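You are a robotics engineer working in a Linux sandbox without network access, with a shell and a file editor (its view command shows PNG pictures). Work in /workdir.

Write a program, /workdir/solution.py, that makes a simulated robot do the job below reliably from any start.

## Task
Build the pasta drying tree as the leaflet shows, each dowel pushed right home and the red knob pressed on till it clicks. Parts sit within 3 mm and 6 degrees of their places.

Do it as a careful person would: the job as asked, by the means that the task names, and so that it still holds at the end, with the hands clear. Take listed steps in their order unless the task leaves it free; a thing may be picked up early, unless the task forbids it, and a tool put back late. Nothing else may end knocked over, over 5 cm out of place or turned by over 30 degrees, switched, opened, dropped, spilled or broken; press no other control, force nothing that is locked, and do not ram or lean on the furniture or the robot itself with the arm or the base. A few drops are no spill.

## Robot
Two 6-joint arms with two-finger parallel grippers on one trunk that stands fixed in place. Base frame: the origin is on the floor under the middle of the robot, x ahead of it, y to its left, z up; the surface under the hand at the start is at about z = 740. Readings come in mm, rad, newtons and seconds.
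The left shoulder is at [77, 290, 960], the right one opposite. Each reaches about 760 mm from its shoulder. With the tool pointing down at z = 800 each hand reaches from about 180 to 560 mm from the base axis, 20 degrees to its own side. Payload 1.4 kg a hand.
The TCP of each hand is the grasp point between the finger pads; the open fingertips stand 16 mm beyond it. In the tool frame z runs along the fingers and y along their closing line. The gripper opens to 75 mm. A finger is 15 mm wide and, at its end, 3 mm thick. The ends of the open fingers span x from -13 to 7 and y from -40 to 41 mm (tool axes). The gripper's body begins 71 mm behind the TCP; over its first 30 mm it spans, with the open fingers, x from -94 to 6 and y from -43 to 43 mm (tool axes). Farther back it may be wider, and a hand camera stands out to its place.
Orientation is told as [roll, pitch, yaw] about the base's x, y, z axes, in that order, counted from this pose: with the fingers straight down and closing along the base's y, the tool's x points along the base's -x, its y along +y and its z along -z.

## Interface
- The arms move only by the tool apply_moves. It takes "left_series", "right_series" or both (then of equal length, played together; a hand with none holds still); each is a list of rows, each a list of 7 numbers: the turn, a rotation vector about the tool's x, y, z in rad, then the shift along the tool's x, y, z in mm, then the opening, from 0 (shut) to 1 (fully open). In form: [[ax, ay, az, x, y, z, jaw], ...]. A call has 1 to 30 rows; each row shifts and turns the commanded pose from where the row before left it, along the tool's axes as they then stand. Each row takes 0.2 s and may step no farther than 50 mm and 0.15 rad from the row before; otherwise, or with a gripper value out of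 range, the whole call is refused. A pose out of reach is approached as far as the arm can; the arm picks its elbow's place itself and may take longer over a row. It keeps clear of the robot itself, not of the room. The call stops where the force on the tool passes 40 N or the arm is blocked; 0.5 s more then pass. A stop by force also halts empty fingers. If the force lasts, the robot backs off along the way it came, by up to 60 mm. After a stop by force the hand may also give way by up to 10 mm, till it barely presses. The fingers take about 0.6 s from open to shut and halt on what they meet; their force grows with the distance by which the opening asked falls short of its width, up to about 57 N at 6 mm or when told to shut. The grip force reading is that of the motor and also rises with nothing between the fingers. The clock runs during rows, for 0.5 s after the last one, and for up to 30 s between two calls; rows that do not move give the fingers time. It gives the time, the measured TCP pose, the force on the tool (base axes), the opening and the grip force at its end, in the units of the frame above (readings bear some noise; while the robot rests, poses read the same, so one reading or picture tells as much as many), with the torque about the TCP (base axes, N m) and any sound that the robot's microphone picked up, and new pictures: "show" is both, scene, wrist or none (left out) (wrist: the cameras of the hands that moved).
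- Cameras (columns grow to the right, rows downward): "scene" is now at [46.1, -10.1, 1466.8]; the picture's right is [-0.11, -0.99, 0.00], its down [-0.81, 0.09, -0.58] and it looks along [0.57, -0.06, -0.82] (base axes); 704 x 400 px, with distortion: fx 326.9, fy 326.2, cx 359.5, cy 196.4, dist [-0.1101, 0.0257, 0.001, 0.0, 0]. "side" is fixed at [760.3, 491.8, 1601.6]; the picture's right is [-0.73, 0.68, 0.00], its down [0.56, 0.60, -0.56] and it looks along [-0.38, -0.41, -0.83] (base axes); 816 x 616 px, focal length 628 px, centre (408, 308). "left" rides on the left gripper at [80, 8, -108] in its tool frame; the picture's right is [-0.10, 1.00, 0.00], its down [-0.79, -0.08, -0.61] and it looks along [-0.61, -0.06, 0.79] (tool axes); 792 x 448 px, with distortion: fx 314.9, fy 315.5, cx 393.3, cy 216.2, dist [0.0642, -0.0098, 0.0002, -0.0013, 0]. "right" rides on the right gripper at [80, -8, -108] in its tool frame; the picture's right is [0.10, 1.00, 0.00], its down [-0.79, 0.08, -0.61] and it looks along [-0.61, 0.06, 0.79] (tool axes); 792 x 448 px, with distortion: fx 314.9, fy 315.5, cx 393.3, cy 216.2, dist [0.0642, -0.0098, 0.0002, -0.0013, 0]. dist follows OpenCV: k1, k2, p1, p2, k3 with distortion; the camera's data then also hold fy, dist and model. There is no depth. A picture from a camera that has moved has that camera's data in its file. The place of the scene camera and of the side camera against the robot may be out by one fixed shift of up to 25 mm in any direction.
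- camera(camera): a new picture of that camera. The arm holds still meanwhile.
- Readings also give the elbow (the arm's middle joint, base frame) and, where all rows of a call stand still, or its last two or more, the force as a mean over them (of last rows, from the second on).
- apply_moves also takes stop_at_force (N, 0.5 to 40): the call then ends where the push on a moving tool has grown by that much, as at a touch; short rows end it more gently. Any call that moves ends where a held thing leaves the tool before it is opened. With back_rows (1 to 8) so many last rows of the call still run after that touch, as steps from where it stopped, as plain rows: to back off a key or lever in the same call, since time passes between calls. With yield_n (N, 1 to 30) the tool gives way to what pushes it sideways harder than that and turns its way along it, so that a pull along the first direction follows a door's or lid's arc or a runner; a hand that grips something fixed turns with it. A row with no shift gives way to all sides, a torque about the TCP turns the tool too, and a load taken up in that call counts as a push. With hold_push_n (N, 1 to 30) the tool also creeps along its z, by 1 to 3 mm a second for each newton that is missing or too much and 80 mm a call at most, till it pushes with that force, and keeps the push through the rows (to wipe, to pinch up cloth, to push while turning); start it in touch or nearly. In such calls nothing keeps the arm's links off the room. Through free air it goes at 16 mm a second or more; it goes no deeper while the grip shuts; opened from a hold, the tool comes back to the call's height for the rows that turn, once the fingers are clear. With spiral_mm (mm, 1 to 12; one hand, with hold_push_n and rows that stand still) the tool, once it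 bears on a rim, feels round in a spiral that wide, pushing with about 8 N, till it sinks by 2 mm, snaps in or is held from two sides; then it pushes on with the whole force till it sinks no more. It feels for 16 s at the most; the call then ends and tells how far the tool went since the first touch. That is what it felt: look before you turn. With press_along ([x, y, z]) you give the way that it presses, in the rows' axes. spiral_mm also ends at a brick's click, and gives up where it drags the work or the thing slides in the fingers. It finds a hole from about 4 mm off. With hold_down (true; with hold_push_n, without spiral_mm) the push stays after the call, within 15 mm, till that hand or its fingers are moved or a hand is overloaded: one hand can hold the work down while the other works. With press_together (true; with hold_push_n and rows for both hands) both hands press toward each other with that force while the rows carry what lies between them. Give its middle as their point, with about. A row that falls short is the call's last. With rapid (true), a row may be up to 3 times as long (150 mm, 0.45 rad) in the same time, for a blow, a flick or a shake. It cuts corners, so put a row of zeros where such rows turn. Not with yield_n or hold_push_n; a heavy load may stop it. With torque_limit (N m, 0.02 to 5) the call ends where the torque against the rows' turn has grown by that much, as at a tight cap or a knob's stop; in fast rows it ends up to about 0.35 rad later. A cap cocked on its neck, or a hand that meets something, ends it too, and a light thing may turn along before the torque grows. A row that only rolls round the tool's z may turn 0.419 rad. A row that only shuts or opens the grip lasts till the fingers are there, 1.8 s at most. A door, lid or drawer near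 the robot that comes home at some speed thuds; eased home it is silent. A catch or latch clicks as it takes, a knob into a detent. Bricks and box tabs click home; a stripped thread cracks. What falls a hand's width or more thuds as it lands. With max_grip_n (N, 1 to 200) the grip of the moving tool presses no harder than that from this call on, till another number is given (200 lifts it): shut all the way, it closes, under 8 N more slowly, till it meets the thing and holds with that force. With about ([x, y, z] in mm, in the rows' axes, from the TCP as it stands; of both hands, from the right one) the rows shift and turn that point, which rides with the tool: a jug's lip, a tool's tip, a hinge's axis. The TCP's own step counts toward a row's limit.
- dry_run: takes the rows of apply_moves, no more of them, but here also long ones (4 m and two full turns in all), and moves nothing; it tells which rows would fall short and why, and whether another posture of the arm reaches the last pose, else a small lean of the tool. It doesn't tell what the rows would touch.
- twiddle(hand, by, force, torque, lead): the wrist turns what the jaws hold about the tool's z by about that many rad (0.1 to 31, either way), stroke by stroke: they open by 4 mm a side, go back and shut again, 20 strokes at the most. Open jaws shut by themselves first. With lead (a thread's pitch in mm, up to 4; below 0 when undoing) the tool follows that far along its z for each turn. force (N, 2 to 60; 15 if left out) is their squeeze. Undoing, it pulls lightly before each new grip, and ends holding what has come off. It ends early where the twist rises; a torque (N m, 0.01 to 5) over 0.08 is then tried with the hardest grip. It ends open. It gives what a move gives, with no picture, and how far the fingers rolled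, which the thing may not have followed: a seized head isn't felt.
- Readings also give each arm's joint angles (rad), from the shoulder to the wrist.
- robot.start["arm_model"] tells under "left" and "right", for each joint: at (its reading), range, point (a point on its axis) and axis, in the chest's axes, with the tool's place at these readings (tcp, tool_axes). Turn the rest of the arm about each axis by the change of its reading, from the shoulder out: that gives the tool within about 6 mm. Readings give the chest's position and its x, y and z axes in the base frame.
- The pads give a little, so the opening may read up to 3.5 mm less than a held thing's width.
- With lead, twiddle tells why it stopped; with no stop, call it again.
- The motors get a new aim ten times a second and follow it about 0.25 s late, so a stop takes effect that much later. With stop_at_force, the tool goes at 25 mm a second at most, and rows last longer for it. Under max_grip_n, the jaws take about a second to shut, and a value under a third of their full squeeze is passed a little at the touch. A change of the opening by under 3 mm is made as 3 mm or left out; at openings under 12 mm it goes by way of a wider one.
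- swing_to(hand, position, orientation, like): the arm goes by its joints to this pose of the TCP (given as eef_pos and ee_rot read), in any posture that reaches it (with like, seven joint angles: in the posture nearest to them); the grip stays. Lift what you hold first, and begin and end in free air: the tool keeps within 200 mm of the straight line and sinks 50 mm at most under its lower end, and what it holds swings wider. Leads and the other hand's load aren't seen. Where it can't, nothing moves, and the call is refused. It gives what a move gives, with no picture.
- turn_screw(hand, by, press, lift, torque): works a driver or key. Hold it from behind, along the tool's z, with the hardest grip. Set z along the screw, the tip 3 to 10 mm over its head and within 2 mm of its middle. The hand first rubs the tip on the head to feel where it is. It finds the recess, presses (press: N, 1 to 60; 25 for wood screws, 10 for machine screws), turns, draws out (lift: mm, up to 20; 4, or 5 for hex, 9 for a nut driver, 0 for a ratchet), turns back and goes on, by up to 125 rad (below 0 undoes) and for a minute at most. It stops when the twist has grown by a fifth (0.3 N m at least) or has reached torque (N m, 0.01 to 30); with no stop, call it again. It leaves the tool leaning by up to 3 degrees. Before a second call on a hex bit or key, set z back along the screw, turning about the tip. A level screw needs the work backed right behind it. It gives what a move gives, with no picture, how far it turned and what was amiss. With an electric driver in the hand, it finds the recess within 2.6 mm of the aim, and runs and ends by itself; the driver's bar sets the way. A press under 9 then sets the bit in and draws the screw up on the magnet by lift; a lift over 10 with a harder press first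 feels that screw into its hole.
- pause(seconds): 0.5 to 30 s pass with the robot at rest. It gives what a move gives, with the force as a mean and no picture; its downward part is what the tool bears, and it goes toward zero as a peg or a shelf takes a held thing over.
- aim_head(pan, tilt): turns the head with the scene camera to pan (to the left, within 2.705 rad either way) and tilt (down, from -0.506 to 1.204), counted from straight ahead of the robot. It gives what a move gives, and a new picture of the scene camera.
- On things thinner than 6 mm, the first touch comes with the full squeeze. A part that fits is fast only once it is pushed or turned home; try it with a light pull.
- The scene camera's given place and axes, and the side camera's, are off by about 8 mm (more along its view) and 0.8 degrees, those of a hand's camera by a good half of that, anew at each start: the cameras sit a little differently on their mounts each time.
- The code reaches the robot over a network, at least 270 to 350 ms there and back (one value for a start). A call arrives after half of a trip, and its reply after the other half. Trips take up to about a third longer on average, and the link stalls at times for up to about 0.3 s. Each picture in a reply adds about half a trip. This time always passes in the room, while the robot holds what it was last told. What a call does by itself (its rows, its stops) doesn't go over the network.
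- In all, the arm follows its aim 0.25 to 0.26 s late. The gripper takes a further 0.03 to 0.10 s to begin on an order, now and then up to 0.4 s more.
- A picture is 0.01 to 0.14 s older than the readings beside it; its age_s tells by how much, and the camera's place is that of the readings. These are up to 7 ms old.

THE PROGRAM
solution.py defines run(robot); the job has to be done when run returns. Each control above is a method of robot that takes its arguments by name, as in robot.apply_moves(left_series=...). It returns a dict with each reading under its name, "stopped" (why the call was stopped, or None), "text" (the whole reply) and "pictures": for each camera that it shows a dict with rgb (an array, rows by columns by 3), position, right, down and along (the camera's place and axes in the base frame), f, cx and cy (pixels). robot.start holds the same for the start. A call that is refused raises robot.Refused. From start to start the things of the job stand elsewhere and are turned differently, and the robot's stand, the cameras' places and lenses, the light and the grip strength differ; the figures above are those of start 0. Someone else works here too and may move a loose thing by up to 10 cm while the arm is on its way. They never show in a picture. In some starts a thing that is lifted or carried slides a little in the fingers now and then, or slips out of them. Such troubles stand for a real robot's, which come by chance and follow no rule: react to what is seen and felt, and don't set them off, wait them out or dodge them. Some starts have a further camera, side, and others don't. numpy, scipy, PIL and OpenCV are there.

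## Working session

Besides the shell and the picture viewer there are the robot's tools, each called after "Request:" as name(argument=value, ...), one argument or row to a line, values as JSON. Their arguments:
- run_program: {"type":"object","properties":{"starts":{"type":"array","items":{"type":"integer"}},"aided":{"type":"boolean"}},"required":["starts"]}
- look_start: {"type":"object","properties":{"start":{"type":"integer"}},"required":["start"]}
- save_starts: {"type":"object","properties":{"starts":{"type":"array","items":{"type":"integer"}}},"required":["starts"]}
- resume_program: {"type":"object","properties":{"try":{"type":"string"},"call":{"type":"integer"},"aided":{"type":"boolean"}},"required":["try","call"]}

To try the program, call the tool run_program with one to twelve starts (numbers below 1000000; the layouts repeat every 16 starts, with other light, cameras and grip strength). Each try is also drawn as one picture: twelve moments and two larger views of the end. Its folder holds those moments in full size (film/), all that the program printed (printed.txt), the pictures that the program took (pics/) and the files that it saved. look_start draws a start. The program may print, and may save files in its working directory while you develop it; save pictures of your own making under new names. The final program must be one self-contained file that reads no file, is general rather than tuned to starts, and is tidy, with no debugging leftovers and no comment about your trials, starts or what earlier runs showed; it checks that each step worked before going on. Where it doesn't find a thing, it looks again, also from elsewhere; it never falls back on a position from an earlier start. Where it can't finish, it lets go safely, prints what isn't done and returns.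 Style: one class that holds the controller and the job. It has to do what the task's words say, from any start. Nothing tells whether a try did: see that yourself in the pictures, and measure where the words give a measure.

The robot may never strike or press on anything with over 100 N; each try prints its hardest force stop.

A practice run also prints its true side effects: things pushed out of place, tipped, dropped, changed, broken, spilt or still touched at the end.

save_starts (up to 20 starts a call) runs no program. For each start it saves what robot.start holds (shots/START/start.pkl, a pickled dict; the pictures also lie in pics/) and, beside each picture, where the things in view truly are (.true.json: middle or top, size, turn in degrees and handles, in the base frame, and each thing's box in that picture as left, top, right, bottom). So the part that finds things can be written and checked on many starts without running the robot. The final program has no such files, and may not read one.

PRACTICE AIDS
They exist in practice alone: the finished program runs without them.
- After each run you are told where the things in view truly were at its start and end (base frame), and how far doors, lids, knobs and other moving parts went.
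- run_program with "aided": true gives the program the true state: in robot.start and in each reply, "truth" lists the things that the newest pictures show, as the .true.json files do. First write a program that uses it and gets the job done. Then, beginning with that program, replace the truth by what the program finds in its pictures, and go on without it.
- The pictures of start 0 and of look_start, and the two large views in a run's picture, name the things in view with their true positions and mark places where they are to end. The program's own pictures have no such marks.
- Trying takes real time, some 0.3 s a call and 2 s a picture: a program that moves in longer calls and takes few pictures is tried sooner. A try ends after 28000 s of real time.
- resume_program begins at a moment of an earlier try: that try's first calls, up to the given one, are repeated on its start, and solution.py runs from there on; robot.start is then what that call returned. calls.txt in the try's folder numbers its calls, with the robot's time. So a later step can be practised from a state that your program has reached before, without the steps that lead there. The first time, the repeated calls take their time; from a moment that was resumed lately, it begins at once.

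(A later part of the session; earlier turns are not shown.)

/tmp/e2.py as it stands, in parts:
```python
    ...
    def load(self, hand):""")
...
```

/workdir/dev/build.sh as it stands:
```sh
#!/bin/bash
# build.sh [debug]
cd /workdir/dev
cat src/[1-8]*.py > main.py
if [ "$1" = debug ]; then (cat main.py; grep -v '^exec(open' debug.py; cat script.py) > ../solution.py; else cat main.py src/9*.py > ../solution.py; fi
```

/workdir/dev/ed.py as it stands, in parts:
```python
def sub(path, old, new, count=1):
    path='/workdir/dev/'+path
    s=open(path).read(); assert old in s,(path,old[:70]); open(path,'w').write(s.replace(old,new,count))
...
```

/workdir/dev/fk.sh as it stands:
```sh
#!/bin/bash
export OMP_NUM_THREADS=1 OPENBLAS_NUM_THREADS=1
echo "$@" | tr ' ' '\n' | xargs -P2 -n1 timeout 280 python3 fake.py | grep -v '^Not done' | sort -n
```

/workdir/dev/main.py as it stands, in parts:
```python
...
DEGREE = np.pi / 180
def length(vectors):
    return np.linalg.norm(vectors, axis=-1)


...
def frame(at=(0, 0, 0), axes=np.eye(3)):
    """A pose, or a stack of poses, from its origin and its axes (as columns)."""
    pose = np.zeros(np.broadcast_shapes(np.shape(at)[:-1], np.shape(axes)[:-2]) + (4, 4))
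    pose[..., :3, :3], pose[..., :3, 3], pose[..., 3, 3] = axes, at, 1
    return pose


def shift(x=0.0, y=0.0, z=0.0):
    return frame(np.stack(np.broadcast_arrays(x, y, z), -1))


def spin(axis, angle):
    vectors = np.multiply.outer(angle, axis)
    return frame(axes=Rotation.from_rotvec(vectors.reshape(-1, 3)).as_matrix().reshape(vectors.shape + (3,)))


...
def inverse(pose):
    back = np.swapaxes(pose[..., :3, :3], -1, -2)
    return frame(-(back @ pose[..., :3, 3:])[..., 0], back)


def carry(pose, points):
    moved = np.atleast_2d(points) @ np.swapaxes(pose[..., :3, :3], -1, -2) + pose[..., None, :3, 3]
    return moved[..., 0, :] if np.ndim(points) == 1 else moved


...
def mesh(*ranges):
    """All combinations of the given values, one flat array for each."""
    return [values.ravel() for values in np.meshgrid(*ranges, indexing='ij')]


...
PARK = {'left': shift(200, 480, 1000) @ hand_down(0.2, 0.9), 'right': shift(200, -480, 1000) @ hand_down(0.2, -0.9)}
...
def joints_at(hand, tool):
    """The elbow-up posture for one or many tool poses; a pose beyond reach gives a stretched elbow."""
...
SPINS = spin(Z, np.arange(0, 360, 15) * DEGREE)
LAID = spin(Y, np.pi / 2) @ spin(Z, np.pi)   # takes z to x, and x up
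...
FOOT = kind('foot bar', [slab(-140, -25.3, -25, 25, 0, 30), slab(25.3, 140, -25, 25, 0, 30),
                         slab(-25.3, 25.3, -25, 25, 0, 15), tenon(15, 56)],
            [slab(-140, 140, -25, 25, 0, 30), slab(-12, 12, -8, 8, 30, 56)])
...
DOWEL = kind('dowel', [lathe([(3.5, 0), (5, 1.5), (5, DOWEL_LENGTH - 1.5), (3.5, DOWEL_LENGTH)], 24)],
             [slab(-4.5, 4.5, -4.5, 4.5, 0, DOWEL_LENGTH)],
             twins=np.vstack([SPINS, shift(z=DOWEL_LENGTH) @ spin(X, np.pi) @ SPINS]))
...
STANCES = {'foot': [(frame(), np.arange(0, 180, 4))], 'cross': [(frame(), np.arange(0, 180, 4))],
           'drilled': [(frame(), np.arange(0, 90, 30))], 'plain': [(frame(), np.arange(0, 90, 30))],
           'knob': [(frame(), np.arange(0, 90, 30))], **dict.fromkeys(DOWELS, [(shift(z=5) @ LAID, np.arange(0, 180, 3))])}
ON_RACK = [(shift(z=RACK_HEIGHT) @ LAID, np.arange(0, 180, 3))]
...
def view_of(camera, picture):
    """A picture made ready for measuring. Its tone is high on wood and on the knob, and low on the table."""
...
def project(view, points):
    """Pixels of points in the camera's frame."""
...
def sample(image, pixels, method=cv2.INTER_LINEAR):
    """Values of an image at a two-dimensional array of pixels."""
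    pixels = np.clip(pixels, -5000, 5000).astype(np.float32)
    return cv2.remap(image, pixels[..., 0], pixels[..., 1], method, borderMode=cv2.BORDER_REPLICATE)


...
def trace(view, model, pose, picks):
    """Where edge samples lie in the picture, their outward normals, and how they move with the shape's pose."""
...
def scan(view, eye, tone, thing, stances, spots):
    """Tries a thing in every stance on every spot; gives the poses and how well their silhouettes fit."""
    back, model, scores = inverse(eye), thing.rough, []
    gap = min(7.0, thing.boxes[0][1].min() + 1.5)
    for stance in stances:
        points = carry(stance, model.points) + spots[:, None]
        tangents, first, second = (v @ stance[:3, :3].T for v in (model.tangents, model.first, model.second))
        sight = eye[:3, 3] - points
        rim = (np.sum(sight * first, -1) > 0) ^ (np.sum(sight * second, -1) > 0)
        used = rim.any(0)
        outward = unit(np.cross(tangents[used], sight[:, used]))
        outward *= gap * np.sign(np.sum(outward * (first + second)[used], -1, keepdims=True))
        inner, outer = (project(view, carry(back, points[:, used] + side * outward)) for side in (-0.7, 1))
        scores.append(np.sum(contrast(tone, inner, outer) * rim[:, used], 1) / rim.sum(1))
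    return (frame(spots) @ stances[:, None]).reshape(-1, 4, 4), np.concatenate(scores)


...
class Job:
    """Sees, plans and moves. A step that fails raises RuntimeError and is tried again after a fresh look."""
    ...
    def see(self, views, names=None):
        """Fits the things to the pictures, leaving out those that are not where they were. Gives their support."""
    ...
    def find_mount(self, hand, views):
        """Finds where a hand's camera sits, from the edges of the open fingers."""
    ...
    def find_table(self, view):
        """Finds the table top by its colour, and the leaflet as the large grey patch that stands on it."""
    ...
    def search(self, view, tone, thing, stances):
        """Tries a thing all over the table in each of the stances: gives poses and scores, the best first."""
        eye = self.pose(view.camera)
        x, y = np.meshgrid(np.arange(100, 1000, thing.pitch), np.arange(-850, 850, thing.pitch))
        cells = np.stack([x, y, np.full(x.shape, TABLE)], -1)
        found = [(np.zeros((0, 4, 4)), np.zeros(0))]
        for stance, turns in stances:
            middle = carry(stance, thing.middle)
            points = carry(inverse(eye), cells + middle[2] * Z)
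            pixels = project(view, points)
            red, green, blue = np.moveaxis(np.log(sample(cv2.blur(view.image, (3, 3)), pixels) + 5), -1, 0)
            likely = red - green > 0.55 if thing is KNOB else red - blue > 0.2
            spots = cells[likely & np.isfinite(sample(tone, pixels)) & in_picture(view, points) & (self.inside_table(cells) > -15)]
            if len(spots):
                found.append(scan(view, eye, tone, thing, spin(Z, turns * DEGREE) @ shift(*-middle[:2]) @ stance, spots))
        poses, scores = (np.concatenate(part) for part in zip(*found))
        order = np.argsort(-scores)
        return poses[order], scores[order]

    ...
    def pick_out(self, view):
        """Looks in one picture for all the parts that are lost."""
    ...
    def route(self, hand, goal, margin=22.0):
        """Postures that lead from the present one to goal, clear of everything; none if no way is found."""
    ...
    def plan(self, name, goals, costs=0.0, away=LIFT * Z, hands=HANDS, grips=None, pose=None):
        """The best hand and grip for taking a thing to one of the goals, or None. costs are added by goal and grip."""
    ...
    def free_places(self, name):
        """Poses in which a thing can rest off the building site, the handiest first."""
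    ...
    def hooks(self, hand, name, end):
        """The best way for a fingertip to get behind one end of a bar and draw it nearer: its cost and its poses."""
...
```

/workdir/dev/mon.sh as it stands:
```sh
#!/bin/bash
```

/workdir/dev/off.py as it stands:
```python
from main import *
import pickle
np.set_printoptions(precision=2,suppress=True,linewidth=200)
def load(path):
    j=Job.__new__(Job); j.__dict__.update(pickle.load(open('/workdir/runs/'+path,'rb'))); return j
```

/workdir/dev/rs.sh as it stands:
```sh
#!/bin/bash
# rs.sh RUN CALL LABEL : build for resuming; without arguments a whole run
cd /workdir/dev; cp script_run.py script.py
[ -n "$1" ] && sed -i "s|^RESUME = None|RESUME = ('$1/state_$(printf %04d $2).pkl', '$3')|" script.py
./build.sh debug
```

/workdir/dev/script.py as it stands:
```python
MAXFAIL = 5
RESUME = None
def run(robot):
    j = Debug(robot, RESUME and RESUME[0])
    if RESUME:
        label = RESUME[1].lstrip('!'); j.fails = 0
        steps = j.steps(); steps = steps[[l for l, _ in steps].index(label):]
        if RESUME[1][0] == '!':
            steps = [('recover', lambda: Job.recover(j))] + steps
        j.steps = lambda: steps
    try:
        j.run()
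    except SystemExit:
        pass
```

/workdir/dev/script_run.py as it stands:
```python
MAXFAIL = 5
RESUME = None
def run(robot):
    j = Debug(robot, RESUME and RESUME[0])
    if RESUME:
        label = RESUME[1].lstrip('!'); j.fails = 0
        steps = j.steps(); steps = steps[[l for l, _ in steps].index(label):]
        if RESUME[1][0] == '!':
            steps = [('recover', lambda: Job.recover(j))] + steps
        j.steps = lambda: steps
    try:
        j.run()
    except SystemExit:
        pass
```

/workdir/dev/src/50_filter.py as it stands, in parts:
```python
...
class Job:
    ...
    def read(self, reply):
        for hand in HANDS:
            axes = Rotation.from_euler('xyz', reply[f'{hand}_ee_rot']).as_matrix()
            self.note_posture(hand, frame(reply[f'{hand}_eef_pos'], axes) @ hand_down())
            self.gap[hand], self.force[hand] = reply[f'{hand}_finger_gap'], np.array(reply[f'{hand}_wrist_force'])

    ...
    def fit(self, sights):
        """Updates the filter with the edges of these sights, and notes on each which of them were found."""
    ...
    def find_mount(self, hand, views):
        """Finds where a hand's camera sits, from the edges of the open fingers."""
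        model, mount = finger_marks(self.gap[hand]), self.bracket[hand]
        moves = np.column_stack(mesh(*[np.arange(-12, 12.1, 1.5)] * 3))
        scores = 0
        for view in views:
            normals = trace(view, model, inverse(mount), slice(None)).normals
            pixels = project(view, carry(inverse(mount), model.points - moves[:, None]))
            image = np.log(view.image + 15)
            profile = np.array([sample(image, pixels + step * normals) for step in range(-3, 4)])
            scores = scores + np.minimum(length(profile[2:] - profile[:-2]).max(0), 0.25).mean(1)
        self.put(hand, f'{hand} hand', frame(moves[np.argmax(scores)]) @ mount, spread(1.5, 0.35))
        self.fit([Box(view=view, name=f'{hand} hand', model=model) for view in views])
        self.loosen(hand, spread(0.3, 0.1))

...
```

```bash
cd /workdir/dev; ./rs.sh; cat fake.py; timeout 570 ./fk.sh 1 9
```

```text
"""planning-only simulation with perfect knowledge"""
import sys,time,traceback
from off import *
from lay import truth
TRUE = {'pegged foot bar': 'foot', 'cross bar': 'cross', 'plain post': 'plain', 'drilled post': 'drilled', 'top knob': 'knob','dowel rest':'rack'}
class Fake(Job):
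    def __init__(s,n,seed=None):
        start=pickle.load(open(f'/workdir/shots/{n}/start.pkl','rb'))
        super().__init__(Box(start=start)); s.n=n; s.log=[]; s.rng=np.random.default_rng(seed or 0); s.seed=seed
        k=0; T=truth(n)
        for t in T:
            name=TRUE.get(t['name']); P=shift(*t['centre'][:2],TABLE)@spin(Z,t['yaw']*DEGREE)
            if t['name']=='dowel': name=DOWELS[k]; k+=1; P=P@shift(-95,0,21)@LAID
            if name: s.put(name,None,P,spread(1,1)); s.lost.discard(name)
        x0=min(t['centre'][0] for t in T)-60; s.table=ConvexHull([(x0,-600),(x0,600),(x0+700,600),(x0+700,-600)]).equations
        R=s.pose('rack'); s.put('leaflet',None,shift(R[0,3]+215,R[1,3]-30,TABLE),spread(1,1)); s.lost.discard('leaflet')
        if seed:
            for h in HANDS: s.values[h+' arm']=s.rng.normal(0,1.5*DEGREE,6)
    def scene_view(s,start):
        v=view_of('scene',start['pictures']['scene']); s.values['neck']=v.given; return v
    def get_ready(s):
        for h in HANDS: s.park(h)
    def send(s,ways,**o):
        for h,w in ways.items():
            s.aim[h]=w[-1]; s.joints[h]=w[-1]-s.trim[h]
            s.gap[h]=s.jaw[h] if h not in s.taken or s.jaw[h]>0 else s.taken[h].plan.width-1
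        return {'text':''}
    def nudge(s,h,p,t=0): s.slide(h,p)
    def confirm(s,*a): pass
    def loosen(s,*a): pass
    def pin(s,*a): pass
    def is_home(s,*a): return True
    def ground(s,name,pose): s.uproot(name,None); s.values[name]=pose
    def survey(s): pass
    def glance(s): pass
    def follow(s,*a): return []
    def inspect(s,name): s.unchecked.discard(name)
    def watch(s,*a,**k):
        ok=super().watch(*a,**k)
        if not ok: s.log.append('NOWATCH')
        return ok
    def enter(s,hand,name,join): s.slide(hand,s.holding(hand,s.pose(join.base)@s.seats[name]@shift(z=join.depth-4)))
    def press(s,hand,name,join,force=0):
        s.slide(hand,s.holding(hand,s.pose(join.base)@s.seats[name])); s.joints[hand]=s.posture(hand,s.holding(hand,s.pose(join.base)@s.seats[name])); s.hang(name,join.base); return 10
    def take_hold(s,name,plan):
        g=plan.grip; 
        if name in DOWELS: d=f'p{np.degrees(np.arcsin(-g[2,2])):.0f}@{g[2,3]:.0f}'
        else: d=f'p{np.degrees(np.arccos(-g[2,2])):.0f}'
        s.log.append(f'{name.replace("dowel ","d")}:{plan.hand[0]}{d}c{plan.cost:.1f}' if not (name=='drilled' and s.parents[name]) else f'T{d}')
        super().take_hold(name,plan)
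    def tow(s,name):
        P=s.pose(name); s.log.append('TOW '+name); super().tow(name); s.lost.discard(name)
        s.values[name]=shift(-25,0,0)@P@spin(Z,0.6*np.sign(max(HANDS,key=lambda h:s.pose(h+' hand')[0,3])=='left' or -1))
    def attempt(s,label,step):
        try: step(); return True
        except RuntimeError as e:
            s.log.append(f'FAIL {label}: {e}'); s.tb=traceback.format_exc(); return False
if __name__=='__main__':
    for n in map(int,sys.argv[1:]):
        t=time.time(); j=Fake(n%16,n//16); 
        try: j.run()
        except Exception: j.log.append(traceback.format_exc()[-100:].replace('\n',' '))
        print(n,j.site,f'{time.time()-t:.0f}s',' '.join(j.log),flush=True)
1 [400. -60.] 9s foot:lp6c0.2 cross:rp0c1.7 plain:rp8c0.5 drilled:rp24c0.3 Tp60 Tp68 d1:lp35@128c5.2 Tp68 d2:lp35@128c5.0 Tp68 d3:lp35@138c4.9 Tp68 d4:lp35@138c4.9 Tp68 d5:lp40@138c4.8 Tp68 d6:lp40@138c4.8 Tp68 d7:lp45@129c4.8 Tp68 d8:lp45@119c5.5 knob:rp35c0.2
9 [440. -60.] 25s drilled:rp40c0.4 plain:rp16c0.3 knob:rp25c0.1 foot:lp14c0.4 TOW cross cross:rp40c4.6 plain:rp8c0.4 drilled:rp32c0.7 Tp68 Tp68 d1:lp50@129c4.4 Tp68 d2:lp45@139c4.4 Tp68 d3:lp50@139c4.4 Tp68 d4:lp50@139c4.4 Tp68 d5:lp50@139c4.3 Tp68 d6:lp45@139c4.4 Tp68 d7:lp50@139c7.2 Tp68 d8:lp50@129c7.9 knob:rp35c0.2
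```

```bash
cd /workdir/dev; cat off.py; cat survey_test.py | head -40; free -m; ls /workdir/runs | tail -8; du -sh /workdir/runs; df -h /workdir | tail -1
```

```text
from main import *
import pickle
np.set_printoptions(precision=2,suppress=True,linewidth=200)
def load(path):
    j=Job.__new__(Job); j.__dict__.update(pickle.load(open('/workdir/runs/'+path,'rb'))); return j
import sys,json,pickle,time
from main import *
np.set_printoptions(precision=0,suppress=True,linewidth=200)
TRUE = {'pegged foot bar': 'foot', 'cross bar': 'cross', 'plain post': 'plain', 'drilled post': 'drilled', 'top knob': 'knob'}
for s in (map(int,sys.argv[1:]) if sys.argv[1:] else range(16)):
    st=pickle.load(open(f'/workdir/shots/{s}/start.pkl','rb')); T=json.load(open(f'/workdir/shots/{s}/pics/000_scene.true.json'))
    T=T if isinstance(T,list) else T.get('things',T)
    t=time.time(); j=Job(Box(start=st)); v=view_of('scene',st['pictures']['scene']); j.values['neck']=v.given
    j.find_table(v); j.pick_out(v); out=[]
    for x in T:
        n=TRUE.get(x['name'])
        if n in j.things():
            e=length((j.pose(n)[:2,3]-x['centre'][:2]))
            if e>35: out.append(f'{n} off {e:.0f}')
    print(s,'lost',sorted(j.lost),out,f'{time.time()-t:.0f}s')
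               total        used        free      shared  buff/cache   available
Mem:            3984         363        3536          13         313        3621
Swap:              0           0           0
030_start1
031_start1
032_start0
032_start1
032_start2
032_start3
032_start5
032_start9
1.9G	/workdir/runs
/dev/vda        252G  5.0G   77G   7% /
```

```bash
cd /workdir/dev; cat > mem.py <<'E'
import sys,pickle,tracemalloc,resource,functools
import main
from main import *
print('after import',resource.getrusage(0).ru_maxrss//1024)
st=pickle.load(open(f'/workdir/shots/3/start.pkl','rb'))
tracemalloc.start()
def m(label,f):
    tracemalloc.reset_peak(); r=f(); print(label,tracemalloc.get_traced_memory()[1]>>20,'MB rss',resource.getrusage(0).ru_maxrss//1024); return r
j=m('init',lambda:Job(Box(start=st)))
v=view_of('scene',st['pictures']['scene']); j.values['neck']=v.given
vs=[view_of('left',st['pictures']['left'])]*3
m('mount',lambda:j.find_mount('left',vs))
m('table',lambda:j.find_table(v))
m('search',lambda:j.search(v,v.tone,FOOT,STANCES['foot']))
m('search',lambda:j.search(v,v.tone,DOWEL,ON_RACK))
m('pick',lambda:j.pick_out(v))
m('see',lambda:j.see([v]))
m('route',lambda:j.route('left',joints_at('left',PARK['right'])))
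j.site=np.array([400.,-60])
m('plan',lambda:j.plan('drilled',shift(400,-60,800)@SPINS))
m('plan',lambda:j.plan('dowel 1',shift(400,-60,800)@LAID@SPINS))
m('free',lambda:j.free_places('foot'))
m('hooks',lambda:j.hooks('right','cross',1))
E
python3 mem.py
```

```text
after import 84
init 12 MB rss 101
mount 174 MB rss 295
table 15 MB rss 295
search 37 MB rss 295
search 165 MB rss 295
pick 126 MB rss 295
see 14 MB rss 295
route 39 MB rss 295Traceback (most recent call last):
  File "/workdir/dev/mem.py", line 20, in <module>
    m('plan',lambda:j.plan('drilled',shift(400,-60,800)@SPINS))
    ~^^^^^^^^^^^^^^^^^^^^^^^^^^^^^^^^^^^^^^^^^^^^^^^^^^^^^^^^^^
  File "/workdir/dev/mem.py", line 8, in m
    tracemalloc.reset_peak(); r=f(); print(label,tracemalloc.get_traced_memory()[1]>>20,'MB rss',resource.getrusage(0).ru_maxrss//1024); return r
                                ~^^
  File "/workdir/dev/mem.py", line 20, in <lambda>
    m('plan',lambda:j.plan('drilled',shift(400,-60,800)@SPINS))
                    ~~~~~~^^^^^^^^^^^^^^^^^^^^^^^^^^^^^^^^^^^^
  File "/workdir/dev/main.py", line 1311, in plan
    pose = self.pose(name) if pose is None else pose
           ~~~~~~~~~^^^^^^
  File "/workdir/dev/main.py", line 622, in pose
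    return self.locate(name)[0]
           ~~~~~~~~~~~^^^^^^
  File "/workdir/dev/main.py", line 611, in locate
    pose, slopes = self.locate(self.parents[name])
                               ~~~~~~~~~~~~^^^^^^
KeyError: 'drilled'
```

```bash
cd /workdir/dev; cat ed.py; python3 - <<'E'
from ed import *
sub('40_pictures','''    """Tries a thing in every stance on every spot; gives the poses and how well their silhouettes fit."""''','''    """Tries a thing in every stance on every spot; gives each spot's best pose and how well its silhouette fits."""''')
sub('40_pictures','''    return (frame(spots) @ stances[:, None]).reshape(-1, 4, 4), np.concatenate(scores)''','''    return frame(spots) @ stances[np.argmax(scores, 0)], np.max(scores, 0)''')
sub('50_filter','''        moves = np.column_stack(mesh(*[np.arange(-12, 12.1, 1.5)] * 3))
        scores = 0
        for view in views:
            normals = trace(view, model, inverse(mount), slice(None)).normals
            pixels = project(view, carry(inverse(mount), model.points - moves[:, None]))
            image = np.log(view.image + 15)
            profile = np.array([sample(image, pixels + step * normals) for step in range(-3, 4)])
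            scores = scores + np.minimum(length(profile[2:] - profile[:-2]).max(0), 0.25).mean(1)
''','''        moves = np.column_stack(mesh(*[np.arange(-12, 12.1, 1.5)] * 3))
        scores = np.zeros(len(moves))
        for view in views:
            normals, image = trace(view, model, inverse(mount), slice(None)).normals, np.log(view.image + 15)
            for batch in np.array_split(np.arange(len(moves)), 10):
                pixels = project(view, carry(inverse(mount), model.points - moves[batch, None]))
                profile = np.array([sample(image, pixels + step * normals) for step in range(-3, 4)])
                scores[batch] += np.minimum(length(profile[2:] - profile[:-2]).max(0), 0.25).mean(1)
''')
E
./rs.sh; sed -i 's/^m(.plan.,lambda:j.plan(.drilled.*/m("plan",lambda:j.plan("plain",shift(400,-60,800)@SPINS))/' mem.py; python3 mem.py; python3 survey_test.py
```

```text
def sub(path, old, new, count=1):
    path='/workdir/dev/'+path
    s=open(path).read(); assert old in s,(path,old[:70]); open(path,'w').write(s.replace(old,new,count))
def between(path, a, b, new):
    path='/workdir/dev/'+path
    s=open(path).read(); i=s.index(a); j=s.index(b,i) if b else len(s); open(path,'w').write(s[:i]+new+s[j:])
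after import 85
init 12 MB rss 102
mount 174 MB rss 295
table 15 MB rss 295
search 37 MB rss 295
search 165 MB rss 295
pick 126 MB rss 295
see 14 MB rss 295
route 39 MB rss 295
plan 48 MB rss 295
plan 17 MB rss 295
free 29 MB rss 295
hooks 44 MB rss 295
0 lost ['dowel 4', 'dowel 5', 'dowel 6', 'dowel 7', 'dowel 8', 'plain', 'rack'] ['drilled off 152'] 2s
1 lost ['cross', 'drilled'] [] 6s
2 lost ['cross', 'dowel 1', 'dowel 2', 'dowel 5', 'dowel 6', 'dowel 7', 'dowel 8', 'foot', 'rack'] [] 2s
3 lost ['drilled'] ['foot off 124', 'cross off 119'] 5s
4 lost [] [] 8s
5 lost ['cross', 'dowel 6', 'dowel 7', 'dowel 8', 'plain', 'rack'] ['foot off 421', 'drilled off 230'] 4s
6 lost ['cross', 'drilled', 'plain'] [] 6s
7 lost ['dowel 1', 'dowel 2', 'dowel 3', 'dowel 5', 'dowel 7', 'dowel 8', 'rack'] [] 2s
8 lost [] [] 11s
9 lost ['cross', 'drilled', 'plain'] [] 4s
10 lost ['cross'] [] 5s
11 lost ['cross', 'dowel 6', 'dowel 7', 'dowel 8', 'knob', 'rack'] ['foot off 277'] 4s
12 lost ['cross'] [] 4s
13 lost [] [] 4s
14 lost ['drilled', 'knob', 'plain'] [] 3s
15 lost ['dowel 7', 'dowel 8', 'knob', 'rack'] ['foot off 214', 'cross off 501', 'plain off 255'] 5sTraceback (most recent call last):
  File "<stdin>", line 2, in <module>
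  File "/workdir/dev/ed.py", line 3, in sub
    s=open(path).read(); assert old in s,(path,old[:70]); open(path,'w').write(s.replace(old,new,count))
      ~~~~^^^^^^
FileNotFoundError: [Errno 2] No such file or directory: '/workdir/dev/40_pictures'
```

```bash
cd /workdir/dev; cat > ed.py <<'E'
import glob
def _p(path):
    return (glob.glob(f'/workdir/dev/src/{path}*.py') or ['/workdir/dev/'+path])[0]
def sub(path, old, new, count=1):
    path=_p(path)
    s=open(path).read(); assert old in s,(path,old[:70]); open(path,'w').write(s.replace(old,new,count))
def between(path, a, b, new):
    path=_p(path)
    s=open(path).read(); i=s.index(a); j=s.index(b,i) if b else len(s); open(path,'w').write(s[:i]+new+s[j:])
E
python3 - <<'E'
from ed import *
sub('40','''    """Tries a thing in every stance on every spot; gives the poses and how well their silhouettes fit."""''','''    """Tries a thing in every stance on every spot; gives each spot's best pose and how well its silhouette fits."""''')
sub('40','''    return (frame(spots) @ stances[:, None]).reshape(-1, 4, 4), np.concatenate(scores)''','''    return frame(spots) @ stances[np.argmax(scores, 0)], np.max(scores, 0)''')
sub('50','''        scores = 0
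        for view in views:
            normals = trace(view, model, inverse(mount), slice(None)).normals
            pixels = project(view, carry(inverse(mount), model.points - moves[:, None]))
            image = np.log(view.image + 15)
            profile = np.array([sample(image, pixels + step * normals) for step in range(-3, 4)])
            scores = scores + np.minimum(length(profile[2:] - profile[:-2]).max(0), 0.25).mean(1)
''','''        scores = np.zeros(len(moves))
        for view in views:
            normals, image = trace(view, model, inverse(mount), slice(None)).normals, np.log(view.image + 15)
            for batch in np.array_split(np.arange(len(moves)), 10):
                pixels = project(view, carry(inverse(mount), model.points - moves[batch, None]))
                profile = np.array([sample(image, pixels + step * normals) for step in range(-3, 4)])
                scores[batch] += np.minimum(length(profile[2:] - profile[:-2]).max(0), 0.25).mean(1)
''')
E
./rs.sh; python3 mem.py
```

```text
after import 84
init 12 MB rss 101
mount 30 MB rss 128
table 15 MB rss 128
search 35 MB rss 131
search 108 MB rss 218
pick 111 MB rss 218
see 14 MB rss 218
route 39 MB rss 218
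plan 48 MB rss 218
plan 17 MB rss 218
free 29 MB rss 218
hooks 44 MB rss 218
```

```bash
cd /workdir/dev; python3 - <<'E'
from ed import *
sub('55','''            if len(spots):
                found.append(scan(view, eye, tone, thing, spin(Z, turns * DEGREE) @ shift(*-middle[:2]) @ stance, spots))
''','''            turned = spin(Z, turns * DEGREE) @ shift(*-middle[:2]) @ stance
            found += [scan(view, eye, tone, thing, turned, spots[first:first + 500]) for first in range(0, len(spots), 500)]
''')
E
./rs.sh; python3 mem.py; python3 survey_test.py 4 8 13; cat mon.sh
```

```text
after import 84
init 12 MB rss 101
mount 30 MB rss 128
table 15 MB rss 128
search 19 MB rss 128
search 36 MB rss 137
pick 111 MB rss 220
see 14 MB rss 220
route 39 MB rss 220
plan 48 MB rss 220
plan 17 MB rss 220
free 29 MB rss 220
hooks 44 MB rss 220
4 lost [] [] 6s
8 lost [] [] 7s
13 lost [] [] 4s
#!/bin/bash
```

```bash
cd /workdir/dev; cat > mem2.py <<'E'
import sys,pickle,tracemalloc,resource,functools
import main
from main import *
st=pickle.load(open(f'/workdir/shots/3/start.pkl','rb'))
tracemalloc.start()
def wrap(o,n):
    f=getattr(o,n)
    def g(*a,**k):
        tracemalloc.reset_peak(); r=f(*a,**k); p=tracemalloc.get_traced_memory()[1]>>20
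        if p>40: print(n,p)
        return r
    setattr(o,n,g)
j=Job(Box(start=st))
for n in ('search','hunt','settle','spot'): wrap(j,n)
v=view_of('scene',st['pictures']['scene']); j.values['neck']=v.given
j.find_table(v); j.pick_out(v)
E
python3 mem2.py
```

```text
hunt 42
hunt 106
hunt 62
hunt 62
hunt 62
hunt 62
hunt 62
hunt 62
hunt 62
hunt 62
```

```bash
cd /workdir/dev; sed -i 's|/tmp/mon.txt|/workdir/dev/mon.txt|' mon.sh; pgrep -f mon.sh || (nohup ./mon.sh >/dev/null 2>&1 &)
```

```text
(no output)
```

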